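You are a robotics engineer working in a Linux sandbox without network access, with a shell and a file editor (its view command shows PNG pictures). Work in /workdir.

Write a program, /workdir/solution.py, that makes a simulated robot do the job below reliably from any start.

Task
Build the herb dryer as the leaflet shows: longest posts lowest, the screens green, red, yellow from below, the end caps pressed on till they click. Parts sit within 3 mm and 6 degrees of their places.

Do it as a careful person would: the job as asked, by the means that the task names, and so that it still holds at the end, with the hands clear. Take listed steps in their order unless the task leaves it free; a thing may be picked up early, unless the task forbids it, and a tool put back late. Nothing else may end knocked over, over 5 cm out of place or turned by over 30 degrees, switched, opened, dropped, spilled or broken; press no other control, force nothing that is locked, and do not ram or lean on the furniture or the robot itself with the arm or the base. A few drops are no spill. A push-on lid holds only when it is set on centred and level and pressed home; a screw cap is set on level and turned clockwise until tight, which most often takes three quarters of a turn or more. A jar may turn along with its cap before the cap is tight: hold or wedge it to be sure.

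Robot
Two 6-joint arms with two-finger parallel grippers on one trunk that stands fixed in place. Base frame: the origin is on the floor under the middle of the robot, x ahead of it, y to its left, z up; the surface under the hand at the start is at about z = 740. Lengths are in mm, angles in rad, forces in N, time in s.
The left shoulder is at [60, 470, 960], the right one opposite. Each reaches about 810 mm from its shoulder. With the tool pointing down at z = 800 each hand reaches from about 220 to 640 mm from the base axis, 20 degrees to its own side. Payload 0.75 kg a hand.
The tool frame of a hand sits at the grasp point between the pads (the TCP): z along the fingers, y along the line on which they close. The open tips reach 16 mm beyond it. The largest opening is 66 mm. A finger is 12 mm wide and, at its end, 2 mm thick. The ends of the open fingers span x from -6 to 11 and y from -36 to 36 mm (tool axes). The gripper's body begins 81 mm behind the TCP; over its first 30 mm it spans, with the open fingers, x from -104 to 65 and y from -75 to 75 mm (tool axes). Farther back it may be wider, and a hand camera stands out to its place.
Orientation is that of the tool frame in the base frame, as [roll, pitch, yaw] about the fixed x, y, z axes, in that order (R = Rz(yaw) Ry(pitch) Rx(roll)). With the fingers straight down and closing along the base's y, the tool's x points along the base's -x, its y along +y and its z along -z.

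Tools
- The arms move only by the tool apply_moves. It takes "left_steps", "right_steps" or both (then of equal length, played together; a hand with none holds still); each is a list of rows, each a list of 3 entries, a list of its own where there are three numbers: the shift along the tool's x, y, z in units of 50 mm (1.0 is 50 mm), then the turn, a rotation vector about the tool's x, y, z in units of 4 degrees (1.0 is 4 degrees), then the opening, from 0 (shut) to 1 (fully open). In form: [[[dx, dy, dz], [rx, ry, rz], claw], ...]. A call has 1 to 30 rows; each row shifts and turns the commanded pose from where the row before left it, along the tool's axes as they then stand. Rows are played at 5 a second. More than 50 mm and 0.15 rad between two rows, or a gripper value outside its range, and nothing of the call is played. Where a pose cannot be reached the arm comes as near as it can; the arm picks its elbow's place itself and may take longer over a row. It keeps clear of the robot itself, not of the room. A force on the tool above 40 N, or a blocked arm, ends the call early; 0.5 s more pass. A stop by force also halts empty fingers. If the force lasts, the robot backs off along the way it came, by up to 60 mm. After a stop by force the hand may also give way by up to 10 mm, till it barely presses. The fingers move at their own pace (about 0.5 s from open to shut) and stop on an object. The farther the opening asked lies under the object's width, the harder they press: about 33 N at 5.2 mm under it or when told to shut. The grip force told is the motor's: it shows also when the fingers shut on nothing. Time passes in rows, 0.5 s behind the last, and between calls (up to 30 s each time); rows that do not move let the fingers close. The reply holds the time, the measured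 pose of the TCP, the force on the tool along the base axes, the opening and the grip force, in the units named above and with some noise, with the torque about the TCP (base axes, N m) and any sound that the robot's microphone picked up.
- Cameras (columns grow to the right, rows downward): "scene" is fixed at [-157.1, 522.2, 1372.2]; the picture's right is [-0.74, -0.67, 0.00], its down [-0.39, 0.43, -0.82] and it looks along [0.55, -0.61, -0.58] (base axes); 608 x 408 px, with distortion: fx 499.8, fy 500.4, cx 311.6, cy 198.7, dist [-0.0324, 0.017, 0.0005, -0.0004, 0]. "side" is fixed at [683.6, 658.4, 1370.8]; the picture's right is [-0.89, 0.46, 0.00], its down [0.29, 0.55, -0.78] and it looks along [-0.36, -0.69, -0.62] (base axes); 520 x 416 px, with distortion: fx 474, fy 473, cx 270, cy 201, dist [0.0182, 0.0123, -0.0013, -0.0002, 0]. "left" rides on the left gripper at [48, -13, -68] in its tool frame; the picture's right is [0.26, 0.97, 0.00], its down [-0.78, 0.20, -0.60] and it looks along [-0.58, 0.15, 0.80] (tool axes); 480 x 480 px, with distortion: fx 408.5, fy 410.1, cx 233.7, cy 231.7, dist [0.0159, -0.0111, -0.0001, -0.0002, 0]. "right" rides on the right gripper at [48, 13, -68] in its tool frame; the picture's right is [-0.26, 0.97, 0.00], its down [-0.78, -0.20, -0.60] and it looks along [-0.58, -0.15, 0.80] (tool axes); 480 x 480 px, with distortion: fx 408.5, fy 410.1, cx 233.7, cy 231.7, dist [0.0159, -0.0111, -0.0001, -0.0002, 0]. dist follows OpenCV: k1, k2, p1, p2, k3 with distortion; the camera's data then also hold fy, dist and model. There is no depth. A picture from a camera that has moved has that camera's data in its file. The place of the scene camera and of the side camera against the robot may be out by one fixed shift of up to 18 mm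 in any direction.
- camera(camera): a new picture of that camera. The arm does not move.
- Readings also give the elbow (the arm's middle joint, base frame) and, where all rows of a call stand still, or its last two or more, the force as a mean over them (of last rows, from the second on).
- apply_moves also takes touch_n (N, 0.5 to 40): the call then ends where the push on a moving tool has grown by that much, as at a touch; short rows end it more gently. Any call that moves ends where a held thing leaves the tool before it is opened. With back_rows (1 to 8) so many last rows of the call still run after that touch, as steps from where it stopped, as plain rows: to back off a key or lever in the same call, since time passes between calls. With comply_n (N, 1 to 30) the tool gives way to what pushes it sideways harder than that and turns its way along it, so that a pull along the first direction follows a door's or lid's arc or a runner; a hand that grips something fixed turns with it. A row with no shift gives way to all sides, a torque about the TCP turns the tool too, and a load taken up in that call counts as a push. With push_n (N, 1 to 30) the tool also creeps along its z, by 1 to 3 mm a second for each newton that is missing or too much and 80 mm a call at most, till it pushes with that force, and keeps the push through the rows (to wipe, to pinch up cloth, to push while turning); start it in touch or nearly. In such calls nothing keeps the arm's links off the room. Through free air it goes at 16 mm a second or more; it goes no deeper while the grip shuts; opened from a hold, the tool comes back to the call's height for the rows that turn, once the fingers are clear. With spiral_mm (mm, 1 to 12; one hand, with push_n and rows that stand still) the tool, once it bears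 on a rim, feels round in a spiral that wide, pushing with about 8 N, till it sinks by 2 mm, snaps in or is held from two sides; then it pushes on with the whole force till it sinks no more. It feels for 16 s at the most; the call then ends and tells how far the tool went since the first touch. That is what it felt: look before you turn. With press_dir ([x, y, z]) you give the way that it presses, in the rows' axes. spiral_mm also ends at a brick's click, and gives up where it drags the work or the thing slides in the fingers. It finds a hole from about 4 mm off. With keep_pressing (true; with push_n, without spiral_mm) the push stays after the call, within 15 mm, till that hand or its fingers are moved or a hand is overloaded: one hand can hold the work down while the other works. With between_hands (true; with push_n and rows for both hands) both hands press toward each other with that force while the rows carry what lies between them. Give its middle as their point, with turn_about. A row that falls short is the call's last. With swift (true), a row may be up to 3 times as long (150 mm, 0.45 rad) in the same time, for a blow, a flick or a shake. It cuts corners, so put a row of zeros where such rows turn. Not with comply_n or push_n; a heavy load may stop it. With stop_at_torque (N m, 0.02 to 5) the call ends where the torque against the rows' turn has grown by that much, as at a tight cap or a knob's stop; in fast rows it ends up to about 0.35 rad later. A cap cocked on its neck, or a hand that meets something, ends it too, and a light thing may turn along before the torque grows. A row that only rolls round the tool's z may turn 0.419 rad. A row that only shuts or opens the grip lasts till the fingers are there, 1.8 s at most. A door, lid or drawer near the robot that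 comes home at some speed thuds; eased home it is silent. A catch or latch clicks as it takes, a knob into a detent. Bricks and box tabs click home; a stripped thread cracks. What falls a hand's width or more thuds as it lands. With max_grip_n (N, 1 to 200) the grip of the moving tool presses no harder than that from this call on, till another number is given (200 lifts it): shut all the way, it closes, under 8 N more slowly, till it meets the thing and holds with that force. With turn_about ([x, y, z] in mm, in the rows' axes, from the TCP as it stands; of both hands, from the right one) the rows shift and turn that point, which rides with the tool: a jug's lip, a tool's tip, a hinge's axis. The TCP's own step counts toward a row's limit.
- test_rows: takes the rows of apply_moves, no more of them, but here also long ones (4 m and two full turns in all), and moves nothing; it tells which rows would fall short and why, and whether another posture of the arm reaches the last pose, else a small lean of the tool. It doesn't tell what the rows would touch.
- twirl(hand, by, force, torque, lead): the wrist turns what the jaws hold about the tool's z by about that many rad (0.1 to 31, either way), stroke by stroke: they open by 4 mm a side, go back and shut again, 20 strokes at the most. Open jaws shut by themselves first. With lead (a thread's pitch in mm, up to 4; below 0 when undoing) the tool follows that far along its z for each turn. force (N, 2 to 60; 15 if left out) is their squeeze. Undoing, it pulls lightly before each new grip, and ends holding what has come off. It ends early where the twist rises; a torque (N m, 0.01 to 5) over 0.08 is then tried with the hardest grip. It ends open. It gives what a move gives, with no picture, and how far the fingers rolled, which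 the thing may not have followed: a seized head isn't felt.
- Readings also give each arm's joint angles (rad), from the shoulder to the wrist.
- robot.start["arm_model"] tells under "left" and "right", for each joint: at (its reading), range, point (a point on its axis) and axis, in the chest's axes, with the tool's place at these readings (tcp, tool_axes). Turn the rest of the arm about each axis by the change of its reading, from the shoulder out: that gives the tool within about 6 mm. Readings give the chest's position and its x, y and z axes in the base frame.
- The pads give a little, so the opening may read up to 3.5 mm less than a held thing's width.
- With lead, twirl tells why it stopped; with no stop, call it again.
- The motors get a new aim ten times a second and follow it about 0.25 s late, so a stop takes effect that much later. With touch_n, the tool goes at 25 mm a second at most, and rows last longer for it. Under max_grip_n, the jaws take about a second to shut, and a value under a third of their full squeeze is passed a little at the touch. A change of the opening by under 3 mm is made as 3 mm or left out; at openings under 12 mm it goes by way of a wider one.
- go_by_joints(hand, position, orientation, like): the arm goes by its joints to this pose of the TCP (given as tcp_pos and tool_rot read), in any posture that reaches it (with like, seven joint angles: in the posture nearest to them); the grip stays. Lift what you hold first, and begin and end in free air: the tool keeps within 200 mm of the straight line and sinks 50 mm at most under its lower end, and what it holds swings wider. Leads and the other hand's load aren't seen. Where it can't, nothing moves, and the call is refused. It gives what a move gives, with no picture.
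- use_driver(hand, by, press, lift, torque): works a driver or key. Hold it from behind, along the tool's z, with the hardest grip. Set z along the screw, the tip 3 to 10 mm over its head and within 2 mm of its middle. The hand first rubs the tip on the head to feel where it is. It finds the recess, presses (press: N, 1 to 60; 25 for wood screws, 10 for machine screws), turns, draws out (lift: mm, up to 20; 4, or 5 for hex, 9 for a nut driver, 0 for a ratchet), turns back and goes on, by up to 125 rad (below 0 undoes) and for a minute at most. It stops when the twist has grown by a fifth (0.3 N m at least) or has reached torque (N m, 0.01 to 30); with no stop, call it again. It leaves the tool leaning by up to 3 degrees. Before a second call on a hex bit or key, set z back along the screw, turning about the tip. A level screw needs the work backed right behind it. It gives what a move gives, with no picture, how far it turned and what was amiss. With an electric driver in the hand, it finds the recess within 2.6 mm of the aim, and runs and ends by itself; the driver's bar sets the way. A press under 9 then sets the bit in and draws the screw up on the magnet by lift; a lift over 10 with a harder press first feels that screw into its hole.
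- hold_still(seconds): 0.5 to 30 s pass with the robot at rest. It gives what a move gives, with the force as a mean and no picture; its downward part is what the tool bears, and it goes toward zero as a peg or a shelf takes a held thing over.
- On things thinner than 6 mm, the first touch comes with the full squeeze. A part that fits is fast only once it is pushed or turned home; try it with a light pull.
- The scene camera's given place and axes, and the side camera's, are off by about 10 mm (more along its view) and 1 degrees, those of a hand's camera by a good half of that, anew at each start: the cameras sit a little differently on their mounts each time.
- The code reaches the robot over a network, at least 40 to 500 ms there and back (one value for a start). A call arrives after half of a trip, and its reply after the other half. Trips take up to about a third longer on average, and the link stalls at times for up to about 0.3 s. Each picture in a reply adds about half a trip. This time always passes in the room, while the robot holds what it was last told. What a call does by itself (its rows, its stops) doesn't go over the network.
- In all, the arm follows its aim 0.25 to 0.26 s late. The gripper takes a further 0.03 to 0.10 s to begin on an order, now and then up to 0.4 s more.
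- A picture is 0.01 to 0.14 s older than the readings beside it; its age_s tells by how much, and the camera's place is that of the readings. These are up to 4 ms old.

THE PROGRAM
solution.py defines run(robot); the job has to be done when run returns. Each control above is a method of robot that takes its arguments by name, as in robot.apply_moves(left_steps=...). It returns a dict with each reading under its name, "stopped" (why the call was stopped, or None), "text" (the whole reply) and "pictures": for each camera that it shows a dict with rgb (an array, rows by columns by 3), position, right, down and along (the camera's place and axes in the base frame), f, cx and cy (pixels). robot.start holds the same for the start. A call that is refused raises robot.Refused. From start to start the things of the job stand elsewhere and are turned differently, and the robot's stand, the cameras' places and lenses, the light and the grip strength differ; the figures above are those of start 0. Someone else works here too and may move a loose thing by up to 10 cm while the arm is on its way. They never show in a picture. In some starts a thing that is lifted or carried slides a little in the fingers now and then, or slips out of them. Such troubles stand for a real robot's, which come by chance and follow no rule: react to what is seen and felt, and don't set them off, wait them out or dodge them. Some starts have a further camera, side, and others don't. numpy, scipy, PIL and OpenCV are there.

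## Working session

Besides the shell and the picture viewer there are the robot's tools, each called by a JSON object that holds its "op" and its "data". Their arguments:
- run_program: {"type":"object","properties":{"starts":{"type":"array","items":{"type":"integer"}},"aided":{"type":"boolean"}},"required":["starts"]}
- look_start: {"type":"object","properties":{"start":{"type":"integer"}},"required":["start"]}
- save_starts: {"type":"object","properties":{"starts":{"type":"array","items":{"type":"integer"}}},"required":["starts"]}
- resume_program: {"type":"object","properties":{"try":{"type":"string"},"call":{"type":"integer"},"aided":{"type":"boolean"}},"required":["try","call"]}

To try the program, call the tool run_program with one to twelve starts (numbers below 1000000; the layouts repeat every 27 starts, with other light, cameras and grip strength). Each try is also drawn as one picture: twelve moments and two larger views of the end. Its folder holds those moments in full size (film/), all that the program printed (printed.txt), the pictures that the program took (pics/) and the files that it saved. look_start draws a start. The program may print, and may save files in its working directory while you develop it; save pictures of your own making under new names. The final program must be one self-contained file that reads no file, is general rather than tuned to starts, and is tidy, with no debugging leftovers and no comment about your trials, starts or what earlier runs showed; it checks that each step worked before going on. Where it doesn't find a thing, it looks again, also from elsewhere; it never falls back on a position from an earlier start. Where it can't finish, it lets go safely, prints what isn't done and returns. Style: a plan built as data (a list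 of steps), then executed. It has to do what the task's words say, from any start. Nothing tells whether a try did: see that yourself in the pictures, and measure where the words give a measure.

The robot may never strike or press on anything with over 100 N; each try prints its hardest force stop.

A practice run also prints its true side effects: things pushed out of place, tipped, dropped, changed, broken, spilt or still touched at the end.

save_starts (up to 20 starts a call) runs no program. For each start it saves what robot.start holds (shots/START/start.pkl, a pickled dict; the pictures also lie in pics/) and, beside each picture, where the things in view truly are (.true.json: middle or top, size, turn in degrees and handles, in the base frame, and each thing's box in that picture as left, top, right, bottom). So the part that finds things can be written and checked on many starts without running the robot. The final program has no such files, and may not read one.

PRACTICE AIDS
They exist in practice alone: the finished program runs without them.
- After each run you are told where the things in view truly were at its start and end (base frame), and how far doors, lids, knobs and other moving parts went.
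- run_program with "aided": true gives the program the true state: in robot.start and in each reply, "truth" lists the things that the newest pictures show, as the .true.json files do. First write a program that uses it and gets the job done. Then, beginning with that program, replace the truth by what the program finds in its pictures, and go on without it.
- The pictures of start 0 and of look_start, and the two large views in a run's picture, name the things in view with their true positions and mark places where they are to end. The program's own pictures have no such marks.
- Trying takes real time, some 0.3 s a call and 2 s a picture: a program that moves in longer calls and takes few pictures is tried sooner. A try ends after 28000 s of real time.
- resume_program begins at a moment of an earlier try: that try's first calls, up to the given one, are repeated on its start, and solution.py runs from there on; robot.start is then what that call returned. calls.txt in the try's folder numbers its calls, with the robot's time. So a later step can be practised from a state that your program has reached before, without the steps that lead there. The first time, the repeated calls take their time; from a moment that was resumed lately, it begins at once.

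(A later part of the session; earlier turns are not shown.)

```bash
cd /workdir && cat mod/i_job.py mod/z_main.py; cat t40.py
```

```text
# ---------------------------------------------------------------- the job

Step = namedtuple("Step", "action kind at", defaults=(None, None))
SURVEY = Step("survey")
LOOKOUTS = [(480, 0), (480, -180), (480, 180), (620, 0), (340, 0)]


def make_plan():
    """The steps in the leaflet's order; `at` is from the middle of the plate's top."""
    steps = [Step("find_plate"), Step("calibrate"), SURVEY, Step("gather")]
    corners, level = CORNERS[:, :2], 0.0
    for post_kind, screen in ((LONG, GREEN), (MEDIUM, RED), (SHORT, YELLOW)):
        steps += [Step("fit", post_kind, (*corner, level)) for corner in corners]
        steps.append(Step("fit", screen, (0, 0, level + post_kind.seat)))
        level += post_kind.seat + screen.seat
    steps.append(Step("fit", COVER, (0, 0, level)))
    for corner in corners:
        at = (*corner, level + COVER.seat)
        steps += [Step("fit", CAP, at), Step("press", CAP, at)]
    return steps + [Step("inspect")]


def describe(step):
    return step.action.replace("_", " ") + (" " + step.kind.name if step.kind else "")


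class Job:
    """Carries out the steps and knows which of them are done."""

    def __init__(self, robot, steps):
        self.steps, self.finished, self.failures = steps, set(), dict.fromkeys(steps, 0)
        self.site, self.rng = Site(), np.random.default_rng(1)
        self.hands = left, right = [Hand(robot, hand, self.site) for hand in SIDE]
        left.other, right.other = right, left

    def place_of(self, step):
        return self.site.dryer[0].pose @ frame(p=step.at)

    def part_at(self, step):
        return next((part for part in self.site.dryer[1:]
                     if part.kind is step.kind and distance(part.pose[:3, 3], self.place_of(step)[:3, 3]) < 5), None)

    def done(self, step):
        if step.kind is None:
            return step in self.finished
        part = self.part_at(step)
        return part is not None and (step.action != "press" or part.clicked)

    def do(self, step):
        getattr(self, step.action)(step)
        self.finished.add(step)

    def chooser(self, step):
        goals = {}
        for other in self.steps:
            if other.action == "fit" and not self.done(other):
                goals.setdefault(other.kind, []).append(self.place_of(other))
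        return Chooser(self.hands, self.site, goals, self.rng, 1.5 * self.failures[step])

    def visit(self, hand, postures):
        """Pictures from those of the postures to which there is a way."""
        hand.other.park()
        hand.grip(FULL_OPENING)
        for q in postures:
            try:
                hand.travel(q)
            except NoWay:
                continue
            yield hand.eye.look()

    def visit_all(self, options):
        """Pictures from postures of either hand."""
        options, views = sorted(options, key=lambda option: option[1][0]), []
        for hand in self.hands:
            postures = [q for owner, q in options if owner is hand]
            views += self.visit(hand, postures) if postures else []
        return views

    def overlook(self, hand, postures):
        """The highest and plainest of the postures."""
        cost = np.abs(postures[:, 3]) + np.abs(postures[:, 5]) - hand.pose(postures)[:, 2, 3] / 200
        return postures[np.argsort(cost + 0.5 * sum(self.failures.values()) * self.rng.random(len(cost)))[:1]]

    def find_plate(self, step):
        """Looks for the base plate. Its first sighting, set level, is the datum for both arms."""
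        for spot, hand in product(LOOKOUTS, self.hands):
            for view in self.visit(hand, self.overlook(hand, hand.vantages(np.r_[spot, PLATE_TOP], (330, 400)))):
                found = find_plate(view)
                if found is not None:
                    seen = view.pose @ found
                    level = rot(np.cross(seen[:3, 2], UP))
                    x, y, _ = view.pose[:3, 3] + level @ (seen - view.pose)[:3, 3]
                    self.site.dryer = [Part(PLATE, frame(turn(2, rotvec(level @ seen[:3, :3])[2]), (x, y, PLATE_TOP)))]
                    self.site.keep_out = [box((x + 190, -900, 0), (1500, 900, 950))]
                    LOG_('plate', hand.hand, spot, x, y, np.degrees(rotvec(self.site.dryer[0].pose[:3, :3])))
                    return
        raise Trouble("the base plate is not to be seen")

    def calibrate(self, step):
        """Each hand looks at the plate from postures that differ as much as possible."""
        plate, scale = self.site.dryer[0].pose, np.array([3, 2, 2, 1, 1, 1])
        for hand in self.hands:
            hand.other.park()
            options = hand.vantages(plate[:3, 3], (190, 260, 330))
            postures, eye = list(self.overlook(hand, options)), hand.eye
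            while 0 < len(postures) < 14:
                postures.append(options[distance(options[:, None] * scale, postures * scale).min(1).argmax()])
            for view in self.visit(hand, postures):
                if len(eye.of_fingers) < 3:
                    eye.sight_fingers(view)
                if eye.sight_plate(view, plate) and len(eye.of_plate) >= 8:
                    eye.drop_outliers()
                    if len(eye.of_plate) >= 8:
                        break
            eye.drop_outliers()
            if len(eye.of_plate) < 5 or not eye.of_fingers:
                raise Trouble("the %s camera does not see the plate and its fingers well enough" % hand.hand)
        self.site.deck = moved_solids(frame(p=np.mean([hand.base for hand in self.hands], axis=0)), DECK)

    def tour(self, count=12):
        """Pictures that between them show every spot of the mat and round it, most spots several times."""
        plate = self.site.dryer[0].pose
        points = apply(plate, np.c_[grid((240, 40), (440, 40)), np.zeros(13 * 23)])
        top = max(map(top_of, solids_of(self.site.dryer)))
        tower = moved_solids(plate, [box((-50, -75, 1), (50, 75, top - PLATE_TOP))])
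        options, gains = [], []
        for hand, target in product(self.hands, apply(plate, np.c_[grid((120, 120), (340, 170)), np.zeros(15)])):
            for q in hand.vantages(target, (330, 400))[self.rng.integers(7)::7]:
                camera = hand.pose(q) @ hand.eye.mount
                away = camera[:3, 3] - points
                options.append((hand, q))
                gains.append(hand.eye.would_show(camera, points, tower) * np.clip((650 - distance(away)) / 300, 0, 1)
                             * (unit(away)[:, 2] > 0.5))
        gains, shown, taken = np.array(gains), np.zeros(len(points)), []
        for _ in range(count):
            best = (gains @ 0.4 ** shown).argmax()
            taken.append(options[best])
            shown, gains[best] = shown + gains[best], 0
        return self.visit_all(taken)

    def close_looks(self, target, size, count):
        """Pictures of a thing of this size from near by, from ways that differ as much as they can."""
        options = [(hand, q) for hand in self.hands for q in hand.vantages(target, size / 2 + np.array([190, 230, 280, 340]))]
        cameras = np.array([(hand.pose(q) @ hand.eye.mount)[:3, 3] for hand, q in options]).reshape(-1, 3)
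        blockers = [solid for solid in self.site.blockers() if gap_to(solid, target[None])[0] > 15]
        ways = unit(cameras - target)
        costs = (distance(cameras, target) / 80 + 5 * np.abs(ways[:, 2] - 0.8) + 10 * hidden(target, cameras, blockers)
                 + 0.3 * posture_cost(np.array([q for _, q in options]).reshape(-1, 6)) + self.rng.random(len(options)))
        taken = []
        for _ in options[:count]:
            best = costs.argmin()
            taken.append(options[best])
            costs += 4 * np.maximum(1 - distance(ways, ways[best]) / 0.7, 0)
        return self.visit_all(taken)

    def clear_hands(self, step=SURVEY):
        """Frees both hands of whatever they hold or touch, and parks them."""
        for hand in self.hands:
            hand.order("hold_still", seconds=0.5)
            if hand.part and hand.width < hand.grasp.width - 6:
                self.site.loose.append(hand.part)
                hand.part = None
            if not hand.part and hand.width > hand.opening + 4:
                hand.grip(min(hand.width + 12, FULL_OPENING))
            if hand.gaps(hand.q[None], self.site.solids())[0] < 10:
                hand.rise()
        for hand in sorted(self.hands, key=lambda hand: hand.part is not None):
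            if hand.part:
                move = self.chooser(step).put_down(hand)
                hand.set_down(move.pose, move.place)
            hand.park()

    def dryer_looks(self):
        top = max(map(top_of, solids_of(self.site.dryer)))
        return self.close_looks(np.r_[self.site.dryer[0].pose[:2, 3], top - 10], 200, 3)

    def look_into(self, guesses):
        for guess in filter(self.site.is_new, guesses):
            LOG_('guess', guess.kind.name, guess.middle, guess.pose[:3, 2])
            self.site.verify(self.close_looks(guess.middle, 60 if guess.kind.round else 200, 2), guess)

    def survey(self, step):
        """Takes stock: where the mat, the dryer and the loose parts are, and where there is room."""
        site = self.site
        self.clear_hands()
        site.unsure, suspects = True, []
        for attempt in range(3):
            views = self.tour() + (self.dryer_looks() if site.dryer[1:] else [])
            if not site.mat:
                site.find_mat(views)
            if not attempt:
                suspects = site.check_dryer(views) + site.check_loose(views)
            self.look_into(site.find_standing(views) + suspects)
            self.look_into(site.guess(views))
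            if not any(map(site.missing, KINDS)):
                break
        site.find_room(views)
        site.unsure = False

    def take(self, move):
        hand, part = move.hand, move.part
        LOG_('==', part.kind.name, hand.hand, 'cost', move.cost, part.middle, 'up', part.pose[:3, 2], 'to', move.pose[:3, 3], move.pose[:3, 2],
             'tilt %.0f' % np.degrees(np.arccos(-move.grasp.pose[2, 2])), move.grasp.pose[:3, 3], move.grasp.opening, move.pick, move.place)
        hand.other.park()
        hand.cap = part if part.kind is CAP else None
        hand.pick(part, move.grasp, move.pick)

    def gather(self, step):
        """Brings in the parts that could not be reached later on."""
        for _ in self.site.loose[:4]:
            move = self.chooser(step).fetch()
            if move is None:
                return
            self.take(move)
            move.hand.set_down(move.pose, move.place)

    def fit(self, step):
        """Sets a part on its pins and looks at the result; or makes a move that has to come before that."""
        move = self.chooser(step).next_move(step.kind)
        hand, part = move.hand, move.part
        self.take(move)
        if not np.allclose(move.pose, self.place_of(step)):
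            hand.set_down(move.pose, move.place)
            return
        hand.seat(move.pose, move.place)
        hand.leave(self.site.dryer, move.pose)
        view, gripper = (hand.eye.look(), []) if part.kind.round else (hand.other.eye.look(), hand.body()[-3:])
        if self.site.is_astray(part, locate, view, gripper):
            raise Trouble("the %s does not sit in its place" % part.kind.name)

    def press(self, step):
        """Presses a cap home till it clicks."""
        move = self.chooser(step).press(self.part_at(step))
        LOG_('== press', move.hand.hand, move.cost, 'tilt %.0f' % np.degrees(np.arccos(-move.grasp.pose[2, 2])), move.pick)
        move.hand.other.park()
        move.hand.cap = move.part
        move.hand.press(move.part, move.pick)

    def inspect(self, step):
        """Looks over the finished dryer."""
        views = self.dryer_looks()
        self.site.check_dryer(views)
        if any(self.site.is_astray(part, locate_in, views) for part in self.site.bearing()):
            raise Trouble("the cover or an end cap does not show in its place")

    def stand_back(self):
        """Leaves both hands empty and clear of the work, whatever has happened."""
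        for action in (self.clear_hands, self.clear_hands, self.abandon_loads, self.clear_hands):
            try:
                action()
            except Exception as trouble:
                print("standing back:", trouble)
                LOG_('TROUBLE', traceback.format_exc())

    def abandon_loads(self):
        for hand in self.hands:
            if hand.part:
                hand.abandon()


def execute(job, patience=14):
    """Does the first step that is not done, until none is left; after any trouble it takes stock first."""
    for _ in range(4 * len(job.steps)):
        step = next((step for step in job.steps if not job.done(step)), None)
        if step is None or job.failures[step] >= 5 or sum(job.failures.values()) >= patience:
            return
        try:
            job.do(step)
        except Exception as trouble:
            print("%s: %s" % (describe(step), trouble))
            LOG_('TROUBLE', trouble if isinstance(trouble, Trouble) else traceback.format_exc())
            job.failures[step] += 1
            job.finished.discard(SURVEY)


def run(robot):
    job = Job(robot, make_plan())
    execute(job)
    job.stand_back()
    undone = [describe(step) for step in job.steps if step != SURVEY and not job.done(step)]
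    print("Not done: " + ", ".join(undone) if undone else "The dryer is built and all four caps have clicked.")
from tplan import *
job=setup(20); s=job.site; h=job.hands[0]
part=[p for p in s.loose if p.kind is SHORT and p.pose[0,3]>600 and p.pose[1,3]>0][0]
solids=s.solids(part)+part.solids
for bx in (-10,0,10):
  h.base=np.array([bx,0,0.])
  for yaw in (0,10,20,30):
    out=[]
    for z,depth,tilt,flip in product((17,22,25),(-1.5,1.5,3.5),np.radians(np.arange(120,156,5)),(1,-1)):
        G=pinch(z*UP,(1,0,0),tilt,flip,depth); spins=np.radians(np.arange(0,360,5))
        T=part.pose@frame(turn(2,spins))@G; T=T[(T[:,2,2]<-0.2)&(abs(T[:,2,1])<0.55)]
        c=apply(part.pose,z*UP); T=frame(p=c)@frame(turn(2,-np.radians(yaw)))@frame(p=-c)@T
        q=h.solve(T,1); ok=(joint_margin(q)>0.02)&(joint_margin(h.solve(shifted(T,40*UP),1))>0.02)
        if not ok.any(): continue
        g=least_gaps(T[ok],opened('left',31.+yaw*.6),solids)-ALLOWANCE
        for i in range(ok.sum()): out.append((g[i].min(),z,depth,np.degrees(tilt),T[ok][i][2,1],*q[ok][i][1:3]))
    out=np.array(out); out=out[np.argsort(-out[:,0])]
    print(bx,yaw,out[0],out[out[:,2]>0][0],out[out[:,2]>2][0])
```

```bash
cd /workdir && cat mod/e_plan.py mod/c_arm.py; cat tplan.py; cat exp/full.py exp/common.py
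```

```text
# ---------------------------------------------------------------- planning grasps and ways

FAR = 25.0      # gaps wider than this count as free


def least_gaps(T, spheres, solids, floor=TABLE):
    """For each pose, how near its balls (shared, or a set for each pose) come to the solids."""
    centres = (T[:, None, :3, :3] @ spheres[..., :3, None])[..., 0] + T[:, None, :3, 3]
    radii = np.broadcast_to(spheres[..., 3], centres.shape[:2]).ravel()
    centres = centres.reshape(-1, 3)
    gaps = np.minimum(centres[:, 2] - radii - floor, FAR)
    if solids:
        low = np.flatnonzero(centres[:, 2] - radii < max(top_of(solid) for solid in solids) + FAR)
        x, y, z = centres[low].T
        reach = radii[low] + FAR
        least, most = centres[low].min(0, initial=1e4) - 70, centres[low].max(0, initial=-1e4) + 70
        for solid in solids:
            middle, extent = solid.pose[:3, 3], np.abs(solid.pose[:3, :3]) @ solid.half
            if (middle + extent < least).any() or (middle - extent > most).any():
                continue
            near = low[(np.abs(x - middle[0]) < extent[0] + reach) & (np.abs(y - middle[1]) < extent[1] + reach)
                       & (z < middle[2] + extent[2] + reach)]
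            gaps[near] = np.minimum(gaps[near], gap_to(solid, centres[near]) - radii[near])
    return gaps.reshape(len(T), spheres.shape[-2])


def opened(hand, opening):
    spheres, opens = GRIPPER[hand]
    return spheres + np.asarray(opening)[..., None, None] * opens[:, None] * [0, 1, 0, 0]


GRIPPER = {hand: gripper_balls(hand) for hand in SIDE}
ALLOWANCE = np.clip((16 - GRIPPER["left"][0][:, 2]) / 6, 0.8, 6)      # the least gap that each ball must keep


def crowding(gaps):
    """The cost of coming near things; infinite at a touch."""
    least = gaps.min(-1)
    return np.where(least > 0, 12 / (2.5 + np.abs(least)), np.inf)


def posture_cost(q):
    margin = joint_margin(q)
    q = np.nan_to_num(q)
    cost = (0.06 / (0.02 + np.abs(margin)) + 0.25 / (0.05 + np.abs(q[..., 4])) + 0.35 / np.maximum(q[..., 2] - 0.2, 0.01)
            + 0.5 * np.abs(q[..., 3]) + 0.15 * np.abs(q[..., 5]))
    return np.where(margin > 0.02, cost, np.inf)


def way_in(T):
    """The direction from which the open fingers come down on a part."""
    return unit(UP - T[..., :3, 1] * T[..., 2:3, 1])


def stations(arm, kind, pose, grasps, solids, rise=40):
    """For each grasp of a part at this pose: the cost, and the joint angles of the best posture from which it can rise."""
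    spins = np.radians(np.arange(0, 360, 10 if abs(pose[2, 2]) > 0.5 else 5) if kind.round else [0])
    T = (pose @ frame(turn(2, spins)))[None] @ grasps.pose[:, None]
    grasp, spin = np.nonzero((T[..., 2, 2] < -0.2) & (np.abs(T[..., 2, 1]) < 0.55))
    T = T[grasp, spin]
    q = np.stack([arm.solve(T, bend) for bend in (1, -1)], 1)
    raised = np.stack([arm.solve(shifted(T, rise * UP), bend) for bend in (1, -1)], 1)
    cost = (posture_cost(q) + posture_cost(raised)) / 2 + 5 * T[:, 2:3, 1] ** 2
    cost[np.nan_to_num(np.abs(raised - q).max(-1)) > 0.5] = np.inf
    for height in (0, 8, 18, 35):
        left = np.flatnonzero(np.isfinite(cost).any(1))
        for some in (left[first:first + 400] for first in range(0, len(left), 400)):
            at = shifted(T[some], height * way_in(T[some]))
            gaps = least_gaps(at, opened(arm.hand, grasps.opening[grasp[some]]), solids) - ALLOWANCE
            cost[some] += crowding(gaps)[:, None] * (0.2 if height else 1)
    costs, postures = np.full((len(grasps.cost), len(spins), 2), np.inf), np.zeros((len(grasps.cost), len(spins), 2, 6))
    costs[grasp, spin], postures[grasp, spin] = cost, np.nan_to_num(q)
    best = np.arange(len(costs)), costs.reshape(len(costs), -1).argmin(1)
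    return costs.reshape(len(costs), -1)[best], postures.reshape(len(costs), -1, 6)[best]


def forearm_gaps(arm, q, solids):
    """For each posture, how near the forearm comes to the solids."""
    elbow, wrist, _ = links(arm.hand, q + arm.offsets)
    centres = wrist[:, None] + np.linspace(0.15, 1, 6)[:, None] * (elbow - wrist)[:, None] + arm.base
    spheres = np.concatenate([centres, np.full(centres.shape[:2] + (1,), 38.0)], -1)
    return least_gaps(frame(p=np.zeros((len(q), 3))), spheres, solids).min(1)


# ---------------------------------------------------------------- one arm

FULL_OPENING = 66.0
LAG = np.array([[-2, 7, -3, -3, -1, -3], [3, 50, 13, 3, 6, 3]]) / 1000     # reading less aim: rising, falling
FINE = np.array([0.5, 0.5, 0.7, 2, 1.5, 3]) / 1000                         # joint errors not worth a move
DOUBT = np.array([[1, 2, 3, 2, 3, 3], [1.5, 6, 5, 3, 3.5, 3]]) / 1000      # scatter of a step: onward, reversed
STIFFNESS = np.array([43, 265, 227, 10.4, 37, 10.4]) * 1000                # of the joints, in N mm per rad
SUBSETS = np.array(list(product((0, 1), repeat=6))[1:])


class Trouble(Exception):
    """A step did not go as planned."""


class NoWay(Trouble):
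    """The arm cannot get to a posture."""


class Arm:
    """Moves one arm along joint paths, making up for its friction and for the errors of its readings."""

    def __init__(self, robot, hand):
        self.robot, self.hand, self.other, self.cap = robot, hand, None, None
        self.offsets, self.base = np.zeros(6), np.zeros(3)
        self.lag, self.way = LAG.copy(), np.zeros(6)
        self.opening = FULL_OPENING
        self.note(robot.start)
        self.aim, self.aim_known = self.q, False

    def note(self, reply):
        """Takes the joint angles that agree best with the readings of the joints and of the tool."""
        hand, weights = self.hand, np.array([300, 300, 300, 10, 10, 10])
        reading = frame(Rotation.from_euler("xyz", reply[hand + "_tool_rot"]).as_matrix(), reply[hand + "_tcp_pos"])
        q = np.delete(reply[hand + "_joint angles"], 2) * READING_SIGNS[hand]
        A = np.vstack([weights[:, None] * jacobian(hand, q), 100 * np.eye(6)])
        error = np.r_[weights * motion(forward(hand, q), reading), np.zeros(6)]
        self.q = q + np.linalg.lstsq(A, error, rcond=None)[0]
        self.width, self.force = reply[hand + "_grip_width"], np.array(reply[hand + "_contact_force"])

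    def order(self, control, **arguments):
        reply = getattr(self.robot, control)(**arguments)
        self.note(reply)
        self.other.note(reply)
        heard, short = str(reply.get("heard")), "out of reach" in reply["text"]
        if self.cap and "snap" in heard:
            self.cap.clicked = True
        if reply["stopped"] or short:
            self.aim, self.aim_known = self.q, False
        if reply["stopped"]:
            raise Trouble("the %s arm was stopped: %s" % (self.hand, reply["stopped"]))
        if "thud" in heard:
            raise Trouble("something fell")
        if short:
            raise NoWay("the %s arm fell short" % self.hand)

    def pose(self, q=None):
        """Where the tool truly is at these readings."""
        return shifted(forward(self.hand, (self.q if q is None else q) + self.offsets), self.base)

    def solve(self, T, bend):
        """The readings at which the tool is truly at T."""
        return inverse(self.hand, shifted(T, -self.base), bend) - self.offsets

    def solve_near(self, T, q=None):
        near = (self.q if q is None else q) + self.offsets
        return nearest_inverse(self.hand, shifted(T, -self.base), near) - self.offsets

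    def lags(self, q):
        """Reading less aim, rising and falling; the shoulder's grows with the reach."""
        reach = distance(links(self.hand, q)[1][:2], SHOULDER[self.hand][:2]) - 450
        return self.lag + np.outer([1.5e-5, 1e-4], [0, reach, 0, 0, 0, 0])

    def aims_for(self, path):
        """Aims that lead the joints through the path, and which joints move."""
        at, aim, moved, aims = self.q, self.aim, np.zeros(6, bool), []
        for q in path:
            moves = np.abs(q - at) > FINE
            self.way, moved = np.where(moves, np.sign(q - at), self.way), moved | moves
            lag = np.where(self.way > 0, *self.lags(q))
            if not aims and len(path) > 1:
                aims.append(np.where(moves, at - lag, aim))
            aim, at = np.where(moves, q - lag, aim), np.where(moves, q, at)
            aims.append(aim)
        return list(np.clip(aims, JOINT_LOW + 0.005, JOINT_HIGH - 0.005)), moved

    def learn_lag(self, moved):
        surprise = self.q - self.aim - self.lags(self.q)
        self.lag += 0.5 * np.clip(surprise, -0.02, 0.02) * (moved & (self.way == [[1], [-1]]))

    def play(self, aims, **options):
        """Sends rows that lead through the aims."""
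        fine = [self.aim]
        for aim in aims:
            poses = forward(self.hand, np.linspace(fine[-1], aim, 11))
            speeds = 10 * distance(between(poses[:-1], poses[1:]).reshape(-1, 2, 3)) / [0.14, 46]
            count = int(max(speeds.max(), np.abs(aim - fine[-1]).max() / 0.2)) + 1
            fine += list(np.linspace(fine[-1], aim, count + 1)[1:])
        poses, claw = forward(self.hand, np.array(fine)), float(self.opening / FULL_OPENING)
        rows = [[(step[3:] / 50).tolist(), (np.degrees(step[:3]) / 4).tolist(), claw]
                for step in between(poses[:-1], poses[1:])]
        for first in range(0, len(rows), 30):
            self.aim = fine[min(first + 30, len(rows))]
            self.order("apply_moves", **{self.hand + "_steps": rows[first:first + 30]}, **options)

    def follow(self, path, free=True):
        """Goes through the joint path; in free air it learns the lag from where the joints end."""
        aims, moved = self.aims_for(path)
        self.play(aims)
        if free:
            if distance(self.pose()[:3, 3], self.pose(path[-1])[:3, 3]) > 25 or np.abs(self.q - path[-1]).max() > 0.7:
                self.aim, self.aim_known = self.q, False
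                raise Trouble("the %s arm is not where it was sent" % self.hand)
            self.learn_lag(moved)

    def line(self, T, step=20.0):
        """The joint path on which the tool goes straight to T; near the wrist's dead point its turn gives way."""
        start, weights = self.pose(), np.array([100, 100, 100, 1, 1, 1])
        change = motion(start, T)
        count = int(min(max(distance(change[3:]) / step, distance(change[:3]) / 0.06), 25)) + 1
        path = [self.q]
        for part in np.arange(1, count + 1)[:, None] / count * change:
            goal, q = frame(rot(part[:3]) @ start[:3, :3], start[:3, 3] + part[3:]), path[-1]
            for _ in range(3):
                A = np.vstack([weights[:, None] * jacobian(self.hand, q + self.offsets), 5 * np.eye(6)])
                error = np.r_[weights * motion(self.pose(q), goal), 5 * (path[-1] - q)]
                q = np.clip(q + np.linalg.lstsq(A, error, rcond=None)[0], JOINT_LOW, JOINT_HIGH)
            if distance(weights * motion(self.pose(q), goal)) > 6 or np.abs(q - path[-1]).max() > 0.5:
                raise Trouble("out of reach")
            path.append(q)
        return path[1:]

    def go(self, T, step=20.0, free=True):
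        self.follow(self.line(T, step), free)

    def trim(self, held, goal, weights, free=True):
        """A small move of a pose that rides on the tool toward its goal, by the joints that follow best."""
        error = weights * motion(self.pose() @ held, goal)
        J = weights[:, None] * jacobian(self.hand, self.q + self.offsets, held)
        A = J * SUBSETS[:, None]
        moves = np.linalg.solve(A.transpose(0, 2, 1) @ A + 20 * np.eye(6), (error @ A)[..., None])[..., 0]
        doubt = np.where(np.sign(moves) == self.way, *DOUBT) * SUBSETS * distance(J.T)
        best = np.argmin(((moves @ J.T - error) ** 2 + 0.5 * doubt ** 2).sum(1))
        self.follow([self.q + moves[best]], free)

    def jump(self, q):
        """A short move by the joints. Unlike rows, it sets the aim itself and crosses the wrist's dead point for sure."""
        self.way = np.sign(q - self.q)
        aim = q - np.where(self.way > 0, *self.lags(q))
        T = forward(self.hand, aim)
        try:
            self.order("go_by_joints", hand=self.hand, position=T[:3, 3].tolist(),
                       orientation=Rotation.from_matrix(T[:3, :3]).as_euler("xyz").tolist(),
                       like=np.insert(aim * READING_SIGNS[self.hand], 2, 0).tolist())
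        except self.robot.Refused as refusal:
            raise NoWay("the %s arm finds no way: %s" % (self.hand, refusal))
        self.aim, self.aim_known = aim, True

    def swing(self, q, tries=3):
        """Goes straight through joint space in free air, easing in and out."""
        if not self.aim_known:
            self.jump(self.q + (q - self.q) * 0.3 / max(np.abs(q - self.q).max(), 0.3))
        span = np.abs(q - self.q).max() + 1e-6
        marks = np.unique(np.clip([0.03, 0.09, span - 0.13, span - 0.06, span - 0.02, span], 1e-6, span))
        try:
            self.follow(list(self.q + np.outer(marks / span, q - self.q)))
        except NoWay:
            if tries == 1:
                raise
            self.swing(q, tries - 1)

    def bear_down(self, enough):
        """Pushes straight down ever harder until `enough()`, then eases off. The shoulder drives; the other joints
        get what the push asks of them and are brought back where they give."""
        q, (rising, falling), shoulder = self.q, self.lags(self.q), np.arange(6) == 1
        rest, give = q - (rising + falling) / 2, -jacobian(self.hand, q)[5] / STIFFNESS
        driven = np.where(shoulder, q - rising, rest)
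        for force in np.arange(4, 35, 2.5):
            self.play([driven + force * give] * 2)
            driven = driven - (self.q - q) * ~shoulder
            strayed = motion(self.pose(q), self.pose())[3:]
            LOG_('  push', force, strayed, self.force, 1000 * (self.q - q), enough())
            if enough() or distance(self.force) > 35 or distance(strayed[:2]) > 5 or strayed[2] < -7:
                break
        self.play(list(np.linspace(self.aim, rest, 4)[1:]))

    def grip(self, opening, **options):
        self.opening = opening
        self.play([self.aim] * 2, **options)
# planning only, over the true layouts:  tplan.py START..
from lib import *
import lib, mock
LINES=[]
def LOG_(*a): LINES.append(' '.join('%.1f'%x if isinstance(x,(float,np.floating)) else str(x) for x in a))
lib.LOG_=LOG_
NM={'long post':LONG,'medium post':MEDIUM,'short post':SHORT,'green drying screen':GREEN,'red drying screen':RED,'yellow drying screen':YELLOW,'muslin cover':COVER,'end cap':CAP}
class R:
    def __init__(s,st): s.start=pickle.load(open(f'shots/{st}/start.pkl','rb'))
CL=np.load('clutter.npy')
def setup(st):
    job=Job(R(st),make_plan()); s=job.site; things,off=mock.layout(st); plate=frame(p=off+[460,-40,772]); s.dryer=[Part(PLATE,plate)]; s.unsure=False
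    s.loose=[Part(NM[n],T) for n,T in things]; s.mat=Part(MAT_SLAB,shifted(plate,[-26,0,-20])); a,b=MAT_SLAB.half
    r=[box((a + 68, -900, -12), (900, 900, 200))]
    for side in (1, -1): r += [box((a + 25, side * b, -12), (900, side * 900, 130)), box((-a, side * (b + 45), -12), (a, side * 900, 25))]
    s.keep_out=moved_solids(s.mat.pose,r)
    for h in job.hands: h.q=inverse(h.hand, frame(turn(2, -0.3 * SIDE[h.hand]) @ turn(1, np.pi), [330, 420 * SIDE[h.hand], 1070]))
    room(s); return job
def room(s):
    points = apply(s.mat.pose, np.c_[grid(*zip(MAT_SLAB.half, (2, 2))), np.zeros(171 * 401)])
    bare = CL.ravel() & (floor_under(points, s.blockers())[:, 2] < MAT)
    s.room = 2 * cv2.distanceTransform(np.pad(bare.reshape(171, 401), 1).astype(np.uint8), cv2.DIST_L2, 5)[1:-1, 1:-1]
if __name__=='__main__':
  for st in map(int,sys.argv[1:]):
    job=setup(st); s=job.site; out=[]; t0=time.time(); LINES.clear()
    s.racks=[p.pose for p in s.loose if not p.kind.round]
    for step in job.steps[3:-1]:
        for n in range(5):
            if job.done(step): break
            try:
                if step.action=='press':
                    m=job.chooser(step).press(job.part_at(step)); m.part.clicked=True; out.append('p%s%.0f'%(m.hand.hand[0],np.degrees(np.arccos(-m.grasp.pose[2,2])))); continue
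                m=job.chooser(step).next_move(step.kind) if step.kind else job.chooser(step).fetch()
                if m is None: job.finished.add(step); break
            except Trouble as e: out.append('FAIL '+str(e)); break
            tilt=np.degrees(np.arccos(-m.grasp.pose[2,2])); tag='%s%s%.0f/%.0f'%(m.part.kind.name[0].upper(),m.hand.hand[0],tilt,m.cost)
            m.part.pose=m.pose
            if step.kind and np.allclose(m.pose,job.place_of(step)): s.loose.remove(m.part); s.dryer.append(m.part); out.append(tag)
            else: out.append('[%s>%s %s]'%(tag,(m.part.middle-s.dryer[0].pose[:3,3]).round()[:2],LINES[-1][6:]))
        if not job.done(step): break
    print(st,s.dryer[0].pose[:2,3],'%.0fs'%(time.time()-t0),' '.join(out),flush=True)
def run(robot):
    robot = Spy(robot); job = None
    try:
        job = Job(robot, make_plan()[:NSTEPS]); execute(job); job.stand_back()
    except Exception as e:
        LOG_(traceback.format_exc()); print('EXC', repr(e)[:200])
    finally:
        print('done', sum(map(job.done, job.steps)), 'of', len(job.steps))
        dump(); pickle.dump((SURVEYS, job.site.dryer[0].pose if job.site.dryer else None, robot.start.get('truth'), {h.hand: (h.offsets, h.base, h.eye.mount) for h in job.hands}), open('survey.pkl', 'wb'))
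NSTEPS = 99


import pickle, traceback
np.set_printoptions(precision=1, suppress=True, linewidth=200)
LOG, TEXT, FITS = [], [], {}
def LOG_(*a):
    TEXT.append('%4d %6.1f ' % (len(LOG), next((r['time'] for _, _, r in LOG[::-1] if 'time' in r), 0)) + ' '.join('%.2f' % x if isinstance(x, (float, np.floating)) else str(x) for x in a))
class Spy:
    def __init__(s, robot): s.robot, s.start, s.Refused = robot, robot.start, robot.Refused
    def __getattr__(s, name):
        def call(**k):
            r = getattr(s.robot, name)(**k); LOG.append((name, k, r))
            extra = [l for l in r['text'].split('\n') if any(w in l.lower() for w in ('sound', 'click', 'thud', 'heard'))]
            if r['stopped'] or extra: LOG_('!!', name, r['stopped'], extra)
            return r
        return call
_align = View.align
def _spy_align(self, *a, **k):
    self.last = None; f = _align(self, *a, **k)
    if self.last is not None:
        FITS.setdefault(getattr(self, 'index', 0), []).append([np.float32(x) for x in self.last[:3]])
    return f
View.align = _spy_align
def dump():
    pickle.dump(LOG, open('log.pkl', 'wb')); open('log.txt', 'w').write('\n'.join(TEXT) + '\n')
    pickle.dump(FITS, open('fits.pkl', 'wb'))
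TRUE_KINDS = {k.name: k for k in (LONG, MEDIUM, SHORT)}
TRUE_KINDS.update({'green drying screen': GREEN, 'red drying screen': RED, 'yellow drying screen': YELLOW, 'muslin cover': COVER})
def true_things(robot):
    out = []
    for t in robot.start['truth']:
        if t['name'] not in TRUE_KINDS: continue
        k = TRUE_KINDS[t['name']]; c = np.array(t['centre'], float)
        if t['tilt'] > 45:
            R = turn(2, np.radians(t['yaw'])) @ turn(1, np.pi / 2); out.append([k, frame(R, c - R[:, 2] * k.height / 2)])
        else: out.append([k, frame(p=[c[0], c[1], t['foot_top_z'][0]])])
    off = [p for k, p in out if k is GREEN][0][:3, 3] - [360, 265, 760]
    for x, y in ((330, -118), (330, -66), (330, -14), (333, 141)): out.append([CAP, frame(p=off + [x, y, 752])])
    return out, off
def truth_near(reply, kind, p):
    c = [t for t in reply.get('truth', []) if TRUE_KINDS.get(t['name'], CAP) is kind]
    if not c: return None
    t = min(c, key=lambda t: distance(t['centre'], p)); return np.array(t['centre']) - p, t['tilt'], t['foot_top_z']
SURVEYS = []
_look = Eye.look
def _spy_look(self):
    v = _look(self); v.index = len(LOG); return v
Eye.look = _spy_look
SNAPS = []
_visit_all = Job.visit_all
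def _spy_visit_all(self, options):
    views = _visit_all(self, options); SURVEYS.append([(v.index, v.pose, v.free, v.grey) for v in views]); LOG_('views', len(SURVEYS) - 1, len(views)); return views
Job.visit_all = _spy_visit_all
def snapshot(job, why):
    P = lambda p: p and (p.kind.name, p.pose.copy(), p.clicked); s = job.site
    SNAPS.append(dict(why=why, call=len(LOG), mat=s.mat and s.mat.pose, dryer=[P(p) for p in s.dryer], loose=[P(p) for p in s.loose], racks=s.racks,
        room=None if s.room is None else s.room.astype(np.float16), keep_out=[tuple(x) for x in s.keep_out], unsure=s.unsure,
        hands=[dict(q=h.q, aim=h.aim, offsets=h.offsets, base=h.base, held=h.held, width=h.width, opening=h.opening, pinched=h.pinched, lag=h.lag.copy(), way=h.way,
                    part=P(h.part), grasp=h.grasp and tuple(h.grasp), mount=h.eye.mount, greys=[np.median(h.eye.greys or [np.ones(3)], axis=0)]) for h in job.hands]))
_do = Job.do
def _spy_do(self, step):
    snapshot(self, 'before %s %s' % (step.action, step.kind and step.kind.name))
    try: _do(self, step)
    except Exception as e:
        snapshot(self, 'after %r' % e); raise
Job.do = _spy_do
_dump = dump
def dump():
    _dump(); pickle.dump(SNAPS, open('snaps.pkl', 'wb'))
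```

```bash
cd /workdir && grep -n "^def \|^class \|^[A-Z_, ]* = " mod/a_geom.py mod/a_shapes.py mod/d_vision.py && cat mod/f_site.py
```

```text
mod/a_geom.py:18:UP = np.array([0.0, 0.0, 1.0])
mod/a_geom.py:21:def unit(v):
mod/a_geom.py:26:def rot(v):
mod/a_geom.py:30:def rotvec(R):
mod/a_geom.py:34:def turn(axis, angle):
mod/a_geom.py:38:    R = np.zeros(np.shape(angle) + (3, 3))
mod/a_geom.py:44:def frame(R=np.eye(3), p=(0, 0, 0)):
mod/a_geom.py:45:    T = np.zeros(np.broadcast_shapes(np.shape(R)[:-2], np.shape(p)[:-1]) + (4, 4))
mod/a_geom.py:50:def inv(T):
mod/a_geom.py:51:    R = np.swapaxes(T[..., :3, :3], -1, -2)
mod/a_geom.py:55:def apply(T, points):
mod/a_geom.py:61:def shifted(T, by):
mod/a_geom.py:65:def nudge(x):
mod/a_geom.py:70:def between(A, B):
mod/a_geom.py:72:    D = inv(A) @ B
mod/a_geom.py:76:def motion(A, B):
mod/a_geom.py:81:def distance(a, b=0):
mod/a_geom.py:87:SIDE = {"left": 1, "right": -1}
mod/a_geom.py:88:SHOULDER = {hand: np.array([60.0, 470 * side, 960]) for hand, side in SIDE.items()}
mod/a_geom.py:89:READING_SIGNS = {"left": np.array([-1, 1, 1, -1, 1, -1]), "right": np.ones(6)}
mod/a_geom.py:90:UPPER_ARM, FOREARM, HAND = np.array([59.55, 0, 300]), 300.0, 199.75
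mod/a_geom.py:91:JOINT_LOW = np.array([-3.054, -1.815, 0.035, -3.054, -1.8326, -3.054])
mod/a_geom.py:92:JOINT_HIGH = np.array([3.054, 1.2217, 3.107, 3.054, 2.199, 3.054])
mod/a_geom.py:93:FLANGE = turn(1, np.pi / 2)
mod/a_geom.py:96:def links(hand, q):
mod/a_geom.py:102:    R = forearm @ turn(0, q[..., 3]) @ turn(1, q[..., 4]) @ turn(0, q[..., 5]) @ FLANGE
mod/a_geom.py:106:def forward(hand, q):
mod/a_geom.py:110:def inverse(hand, T, bend=1):
mod/a_geom.py:119:    M = turn(1, -pitch) @ turn(2, -waist) @ T[..., :3, :3] @ FLANGE.T
mod/a_geom.py:126:def nearest_inverse(hand, T, near):
mod/a_geom.py:131:def joint_margin(q):
mod/a_geom.py:136:def jacobian(hand, q, held=np.eye(4)):
mod/a_shapes.py:9:def box(low, high):
mod/a_shapes.py:14:def cylinder(radius, bottom, top, at=(0, 0, 0)):
mod/a_shapes.py:18:def moved_solids(T, solids):
mod/a_shapes.py:22:def gap_to(solid, points):
mod/a_shapes.py:32:def top_of(solid):
mod/a_shapes.py:36:def joined(outlines):
mod/a_shapes.py:40:def carried(T, outline):
mod/a_shapes.py:44:def chosen(table, which):
mod/a_shapes.py:49:def thinned(outline, count):
mod/a_shapes.py:53:def edge(a, b, step):
mod/a_shapes.py:59:def arc(radius, z, angles, at=(0, 0, 0)):
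mod/a_shapes.py:64:def ring_angles(radius, step):
mod/a_shapes.py:69:def rectangle(a, b, z, step):
mod/a_shapes.py:74:def block_edges(a, b, bottom, top):
mod/a_shapes.py:79:def turned_outline(profile, eye, step):
mod/a_shapes.py:97:def hidden(eye, points, solids):
mod/d_vision.py:6:GAMMA = 2.2
mod/d_vision.py:7:SCATTER = np.vstack([np.zeros(6), np.random.default_rng(0).normal(size=(1000, 6))])
mod/d_vision.py:10:class View:
mod/d_vision.py:17:        K = np.array([[self.focal[0], 0, self.centre[0]], [0, self.focal[1], self.centre[1]], [0, 0, 1]])
mod/d_vision.py:84:        K = np.array([[self.focal[0], 0, self.centre[0]], [0, self.focal[1], self.centre[1]], [0, 0, 1]])
mod/d_vision.py:89:            P = (K @ T[i:i + chunk, :3]).astype(np.float32).transpose(1, 0, 2).reshape(-1, 4)
mod/d_vision.py:126:            T = T @ nudge(change)
mod/d_vision.py:132:def merits(sights, changes, blur, enough=None):
mod/d_vision.py:138:def climb(sights, spread, blurs):
mod/d_vision.py:149:def finger_outline(width):
mod/d_vision.py:160:def mask_fingers(view, mount, width):


# ---------------------------------------------------------------- what stands where

BLURS = (4, 2.5, 2.5, 1.5, 1.5)
TABLE_EDGE = 190.0
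DECK = [box((-300, -700, 600), (185, 700, 845))] + [cylinder(80, 0, 1000, at * [1, 1, 0]) for at in SHOULDER.values()]


def unblocked(model, pose, blockers):
    """The model at this pose, less what the blockers hide."""
    blockers = moved_solids(inv(pose), blockers)

    def outline(eye):
        whole = model(eye)
        return chosen(whole, ~hidden(eye, whole.points, blockers))
    return outline


def sights_of(views, model, pose, count):
    """For each view that shows some of the model: the view, its outline there, and its pose in the camera's axes."""
    sights = []
    for view in views:
        T = inv(view.pose) @ pose
        outline = model(inv(T)[:3, 3])
        outline = chosen(outline, distance(view.pixels(apply(T, outline.points)), view.centre) < 0.7 * view.size[0])
        if view.shows(view.pixels(apply(T, outline.points))).sum() >= 6:
            sights.append((view, thinned(outline, count), T))
    return sights


def locate(view, model, pose, spread, blockers=(), blurs=BLURS):
    """Fits a model that is expected within `spread` of `pose` to a picture."""
    model = unblocked(model, pose, blockers)
    sights = sights_of([view], model, pose, 140)
    if not sights:
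        return Fit(pose, 0.0, 0.0, None)
    T = inv(view.pose) @ pose
    fit = view.align(model, T, spread, (4, 3, 2, 2), T @ climb(sights, spread, blurs))
    return fit._replace(pose=view.pose @ fit.pose)


def locate_in(views, model, pose, spread, blockers=(), blurs=BLURS):
    """Fits a model to several pictures, whose cameras may each be a little off."""
    sights = sights_of(views, unblocked(model, pose, blockers), pose, 60)
    if not sights:
        return Fit(pose, 0.0, 0.0, None)
    pose = pose @ climb(sights, spread, blurs)
    fits = [locate(view, model, pose, [0.005, 0.005, 0.005, 1.2, 1.2, 1.2], blockers, ()) for view, _, _ in sights]
    seen, shares = np.array([(fit.seen, fit.share) for fit in fits]).T
    change = (seen * shares) @ between(pose, np.array([fit.pose for fit in fits])) / (seen @ shares + 20)
    return Fit(pose @ nudge(change), seen @ shares / (seen.sum() + 10), seen.sum(), None)


def lies(kind, pose):
    return kind.round and pose[2, 2] < 0.95


class Part:
    def __init__(self, kind, pose):
        self.kind, self.pose, self.clicked = kind, pose, False

    @property
    def solids(self):
        return moved_solids(self.pose, self.kind.solids)

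    @property
    def middle(self):
        return apply(self.pose, self.kind.height / 2 * UP)

    def find(self, fitter, pictures, spread, blockers):
        """Fits the part with `locate` or `locate_in`; `spread` is about and along the base axes."""
        pivot = inv(self.pose) @ frame(p=self.middle)
        fit = fitter(pictures, about(pivot, self.kind.outline), self.pose @ pivot, spread, blockers)
        return fit._replace(pose=fit.pose @ inv(pivot))

    def overlaps(self, other):
        points = apply(self.pose, self.kind.balls[:, :3])
        return any((gap_to(solid, points) - self.kind.balls[:, 3]).min() < -5 for solid in other.solids)


def assembly(parts, origin):
    """The outline of several parts as one model about `origin`."""
    def outline(eye):
        poses = [inv(origin) @ part.pose for part in parts]
        whole = joined([carried(T, part.kind.outline(apply(inv(T), eye))) for part, T in zip(parts, poses)])
        solids = [solid for part, T in zip(parts, poses) for solid in moved_solids(T, part.kind.solids)]
        return chosen(whole, ~hidden(eye, whole.points, solids))
    return outline


def solids_of(parts, *without):
    return [solid for part in parts if part not in without for solid in part.solids]


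def floor_under(points, solids):
    """The points, set down on the highest solid under each."""
    z = np.full(len(points), TABLE)
    for solid in solids:
        near = np.flatnonzero(distance(points[:, :2], solid.pose[:2, 3]) < distance(solid.half))
        over = near[gap_to(solid, np.c_[points[near, :2], np.full(len(near), solid.pose[2, 3])]) < 0]
        z[over] = np.maximum(z[over], top_of(solid))
    return np.c_[points[:, :2], z]


def tinted(views, colour, points):
    """Which points have about this colour in the pictures that show them."""
    votes, counts = np.zeros((2, len(points)))
    for view in views:
        pixels = view.project(points)
        ratio = np.log((view.at(view.image, pixels) + 4) / (view.grey * colour + 4))
        shade, shown = ratio.mean(1), view.shows(pixels)
        votes += shown & (np.hypot(distance(ratio - shade[:, None]) / 0.26, shade / 0.8) < 1)
        counts += shown
    return votes > 0.39 * counts


def candidates(views, kind, spots, fallen, count):
    """The parts of this kind, resting at some of the spots, that match the pictures best. For a lying part,
    what matches as well when it is slid along its axis, as the grain of the table does, does not count."""
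    rests, found = kind.rests(fallen), []
    coloured = {height: spots[tinted(views, kind.colour, spots + height * UP)] for height in {height for _, height in rests}}
    for R, height in rests:
        anchors = coloured[height] + height * UP
        cells = np.floor(anchors / (70 if kind.round else 250)) @ [1, 100, 10000]
        for cell in np.unique(cells):
            here = anchors[cells == cell]
            pose = frame(R, here.mean(0) - R @ kind.anchor)
            sights = sights_of(views, kind.outline, pose, 36)
            if sights:
                changes = frame(p=(here - here.mean(0)) @ R)
                merit = merits(sights, changes, 2.5, 20)
                best = np.argsort(-merit)[:25]
                slid = sum(merits(sights, shifted(changes[best], way * UP), 2.5, 20) for way in (-20, 20)) / 2
                found += zip(merit[best] - np.maximum(slid, 0) * lies(kind, pose), pose @ changes[best])
    parts = []
    for _, pose in sorted(found, key=lambda entry: -entry[0]):
        if all(distance(Part(kind, pose).middle, part.middle) > 12 for part in parts):
            parts.append(Part(kind, pose))
            if len(parts) == count:
                break
    return parts


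def search_round(views, model, pose):
    """Fits a level model that may lie far from `pose`."""
    changes = grid((0.5, 0.025), (130, 4), (130, 4))
    changes = frame(turn(2, changes[:, 0]), np.c_[changes[:, 1:], np.zeros(len(changes))])
    pose = pose @ changes[merits(sights_of(views, model, pose, 30), changes, 4).argmax()]
    return locate_in(views, model, pose, [1e-4, 1e-4, 0.012, 3, 3, 0.1])


class Site:
    """The mat, the dryer as far as it is built, the loose parts, and the room that the arms keep out of."""

    def __init__(self):
        self.mat, self.room, self.dryer, self.loose, self.racks, self.unsure = None, None, [], [], [], True
        self.deck, self.keep_out = DECK, [box((560, -900, 0), (1500, 900, 950))]

    def solids(self, *without):
        blanket = [box((150, -900, 0), (1500, 900, 850))] if self.unsure else []
        return blanket + self.deck + self.keep_out + solids_of(filter(None, [self.mat] + self.dryer + self.loose), *without)

    def blockers(self, *without):
        return solids_of(self.dryer + self.loose, *without)

    def bearing(self):
        """The parts that make up the dryer's top, on which the next part is set."""
        top = max(i for i, part in enumerate(self.dryer) if part.kind is PLATE or not part.kind.round)
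        return self.dryer[top:]

    def missing(self, kind):
        return kind.count - sum(part.kind is kind for part in self.dryer + self.loose)

    def is_on_dryer(self, part):
        return (np.abs(apply(inv(self.dryer[0].pose), part.middle)[:2]) < PLATE.half).all()

    def find_mat(self, views):
        """Finds the mat, and keeps the arms away from whatever stands round it."""
        fit = search_round(views, MAT_SLAB.outline, shifted(self.dryer[0].pose, (MAT - PLATE_TOP) * UP))
        LOG_('mat', fit.share, between(self.dryer[0].pose, fit.pose))
        if fit.share < 0.5:
            raise Trouble("the mat does not show")
        self.mat, (a, b) = Part(MAT_SLAB, fit.pose), MAT_SLAB.half
        round_it = [box((a + 68, -900, -12), (900, 900, 200))]
        for side in (1, -1):
            round_it += [box((a + 25, side * b, -12), (900, side * 900, 130)), box((-a, side * (b + 45), -12), (a, side * 900, 25))]
        self.keep_out = moved_solids(fit.pose, round_it)

    def check_dryer(self, views):
        """Finds the dryer again; returns those of its top parts that are not in their places, and forgets them."""
        plate = self.dryer[0].pose
        model = assembly(self.dryer, plate)
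        fit = locate_in(views, model, plate, [1e-4, 1e-4, 0.01, 2, 2, 0.1])
        LOG_('dryer', fit.share, between(plate, fit.pose))
        if fit.share < 0.6:
            fit = max(fit, search_round(views, model, plate), key=lambda fit: fit.share)
            LOG_('dryer', fit.share, between(plate, fit.pose))
        if fit.share < 0.4:
            raise Trouble("the dryer does not show")
        if distance(between(plate, fit.pose) * [0, 0, 100, 1, 1, 0]) > 2:
            for part in self.dryer:
                part.pose = fit.pose @ inv(plate) @ part.pose
        top = self.bearing()[1:] or self.dryer[1:][-1:]
        astray = [part for part in top if not part.clicked and self.is_astray(part, locate_in, views)]
        self.dryer = [part for part in self.dryer if part not in astray]
        return astray

    def check_loose(self, views):
        """Finds the loose parts again; returns those that no longer show where they were, and forgets them."""
        gone = []
        for part in self.loose:
            fit = part.find(locate_in, views, [0.01, 0.01, 0.04, 2, 2, 0.5], self.blockers(part))
            if fit.share > 0.62:
                part.pose = fit.pose
            else:
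                LOG_('  gone', part.kind.name, fit.share, fit.seen, part.middle)
                gone.append(part)
        self.loose = [part for part in self.loose if part not in gone]
        return gone

    def is_astray(self, part, fitter, pictures, blockers=()):
        """Whether the pictures show the place of a part of the dryer, but not the part in it."""
        fit = part.find(fitter, pictures, [0.02, 0.02, 0.02, 1.5, 1.5, 1.5], self.blockers(part) + list(blockers))
        off = motion(part.pose, fit.pose)
        LOG_('  end', fit.share, fit.seen, off * [57, 57, 57, 1, 1, 1])
        return fit.seen > 25 and (fit.share < 0.55 or distance(off[3:]) > 5.5 or distance(off[:3]) > 0.07)

    def spots(self):
        """Points on and round the mat, on whatever lies there, at which a part could rest."""
        points = apply(self.mat.pose, np.c_[grid((290, 3), (510, 3)), np.zeros(193 * 341)])
        barred = np.any([gap_to(solid, points) < 0 for solid in self.keep_out], axis=0) | (points[:, 0] < TABLE_EDGE)
        return floor_under(points[~barred], self.mat.solids + self.blockers())

    def admit(self, views, parts, least, leaning=False):
        """Fits the parts to the pictures. Missing ones that show well, and better than any other kind in their
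        place, join the loose ones; doubtful ones are returned."""
        blockers, fits = self.blockers(), []
        for part in parts:
            for tilt, sink, doubt in [(0.002 if part.kind.round else 0.01, 0.5, 0), (0.12, 4, 0.05)][:1 + leaning]:
                fit = part.find(locate_in, views, [tilt, tilt, 0.06, 3, 3, sink], blockers)
                tint = tinted(views, part.kind.colour, apply(fit.pose, part.kind.core)).mean()
                doubt += 0.4 * max(0.75 - tint, 0) + 0.08 * (fit.pose[2, 2] < -0.5)
                fits.append((fit.share - doubt, Part(part.kind, fit.pose), fit.seen, tint))
        fits.sort(key=lambda entry: -entry[0])
        for score, part, seen, tint in fits:
            rivals = [other for better, other, _, _ in fits if better > score and other.kind is not part.kind]
            take = score > least and self.is_new(part) and not any(map(part.overlaps, rivals))
            LOG_('  +' if take else '  -', part.kind.name, score, seen, tint, part.middle, part.pose[:3, 2], 'old' * (not self.is_new(part)))
            if take:
                self.loose.append(part)
        return [part for score, part, seen, tint in fits if 0.45 < score <= least]

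    def is_new(self, part):
        return self.missing(part.kind) and not any(map(part.overlaps, self.dryer + self.loose))

    def find_standing(self, views):
        """Finds those of the missing parts that stand upright and show clearly; returns the doubtful ones."""
        spots = self.spots()
        return self.admit(views, [part for kind in filter(self.missing, KINDS)
                                  for part in candidates(views, kind, spots, False, 2 * self.missing(kind) + 1)], 0.7)

    def guess(self, views):
        """Where the missing parts might lie."""
        spots = self.spots()
        return [part for kind in filter(self.missing, KINDS) for part in candidates(views, kind, spots, True, 2 * self.missing(kind) + 2)]

    def verify(self, views, guess):
        """Finds a part at or near a guess, in pictures from near by."""
        spots = self.spots()
        spots = spots[distance(spots[:, :2], apply(guess.pose, guess.kind.anchor)[:2]) < 30]
        near = [part for kind in (POSTS if guess.kind in POSTS else [guess.kind]) for fallen, count in ((False, 1), (True, 3))
                for part in candidates(views, kind, spots, fallen, count)]
        self.admit(views, [guess] + near, 0.6, leaning=True)

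    def find_room(self, views):
        """Notes how far the bare mat reaches round each of its points, and where frames lay at first."""
        self.racks = self.racks or [part.pose for part in self.loose if not part.kind.round]
        points = apply(self.mat.pose, np.c_[grid(*zip(MAT_SLAB.half, (2, 2))), np.zeros(171 * 401)])
        plain, counts = np.zeros((2, len(points)))
        for view in views:
            pixels = view.project(points)
            plain += view.shows(pixels) & (view.at(cv2.blur(np.abs(view.field(0)), (3, 3)), pixels) < 0.25)
            counts += view.shows(pixels)
        bare = (plain > 0.6 * counts) & (floor_under(points, self.blockers())[:, 2] < MAT)
        self.room = 2 * cv2.distanceTransform(np.pad(bare.reshape(171, 401), 1).astype(np.uint8), cv2.DIST_L2, 5)[1:-1, 1:-1]

    def room_at(self, points):
        index = np.round((apply(inv(self.mat.pose), points)[..., :2] + MAT_SLAB.half) / 2).astype(int)
        index = np.clip(index, 0, np.array(self.room.shape) - 1)
        return self.room[index[..., 0], index[..., 1]]

    def free_poses(self, part):
        """Poses in which a part could be set down, with a cost for how tight it is there."""
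        kind, found = part.kind, []
        if not kind.round:
            poses = [rack for rack in self.racks if least_gaps(rack[None], kind.balls, self.blockers(part)).min() > 2]
            return [(0, pose) for pose in poses] + [(2, part.pose)]
        points = apply(self.mat.pose, np.c_[grid(*zip(MAT_SLAB.half, (5, 5))), np.zeros(69 * 161)])
        axis, needed = np.outer([0, kind.seat / 2, kind.seat - 9, kind.height], UP), np.array([12, 17, 21, 7])
        for R, height in kind.rests(False) + kind.rests(True)[1:30:2]:
            poses = frame(R, points + height * UP - R @ kind.anchor)
            spare = (self.room_at(apply(poses, axis)) - needed).min(1)
            poses, spare = poses[spare > 0], spare[spare > 0]
            spare = np.minimum(spare, least_gaps(poses, kind.balls, self.blockers(part)).min(1) - 10)
            while spare.max(initial=0) > 0:
                best = spare.argmax()
                found.append((15 / (2 + spare[best]), poses[best]))
                spare[distance(poses[:, :3, 3], poses[best, :3, 3]) < 45] = 0
        return sorted(found, key=lambda entry: entry[0])
```

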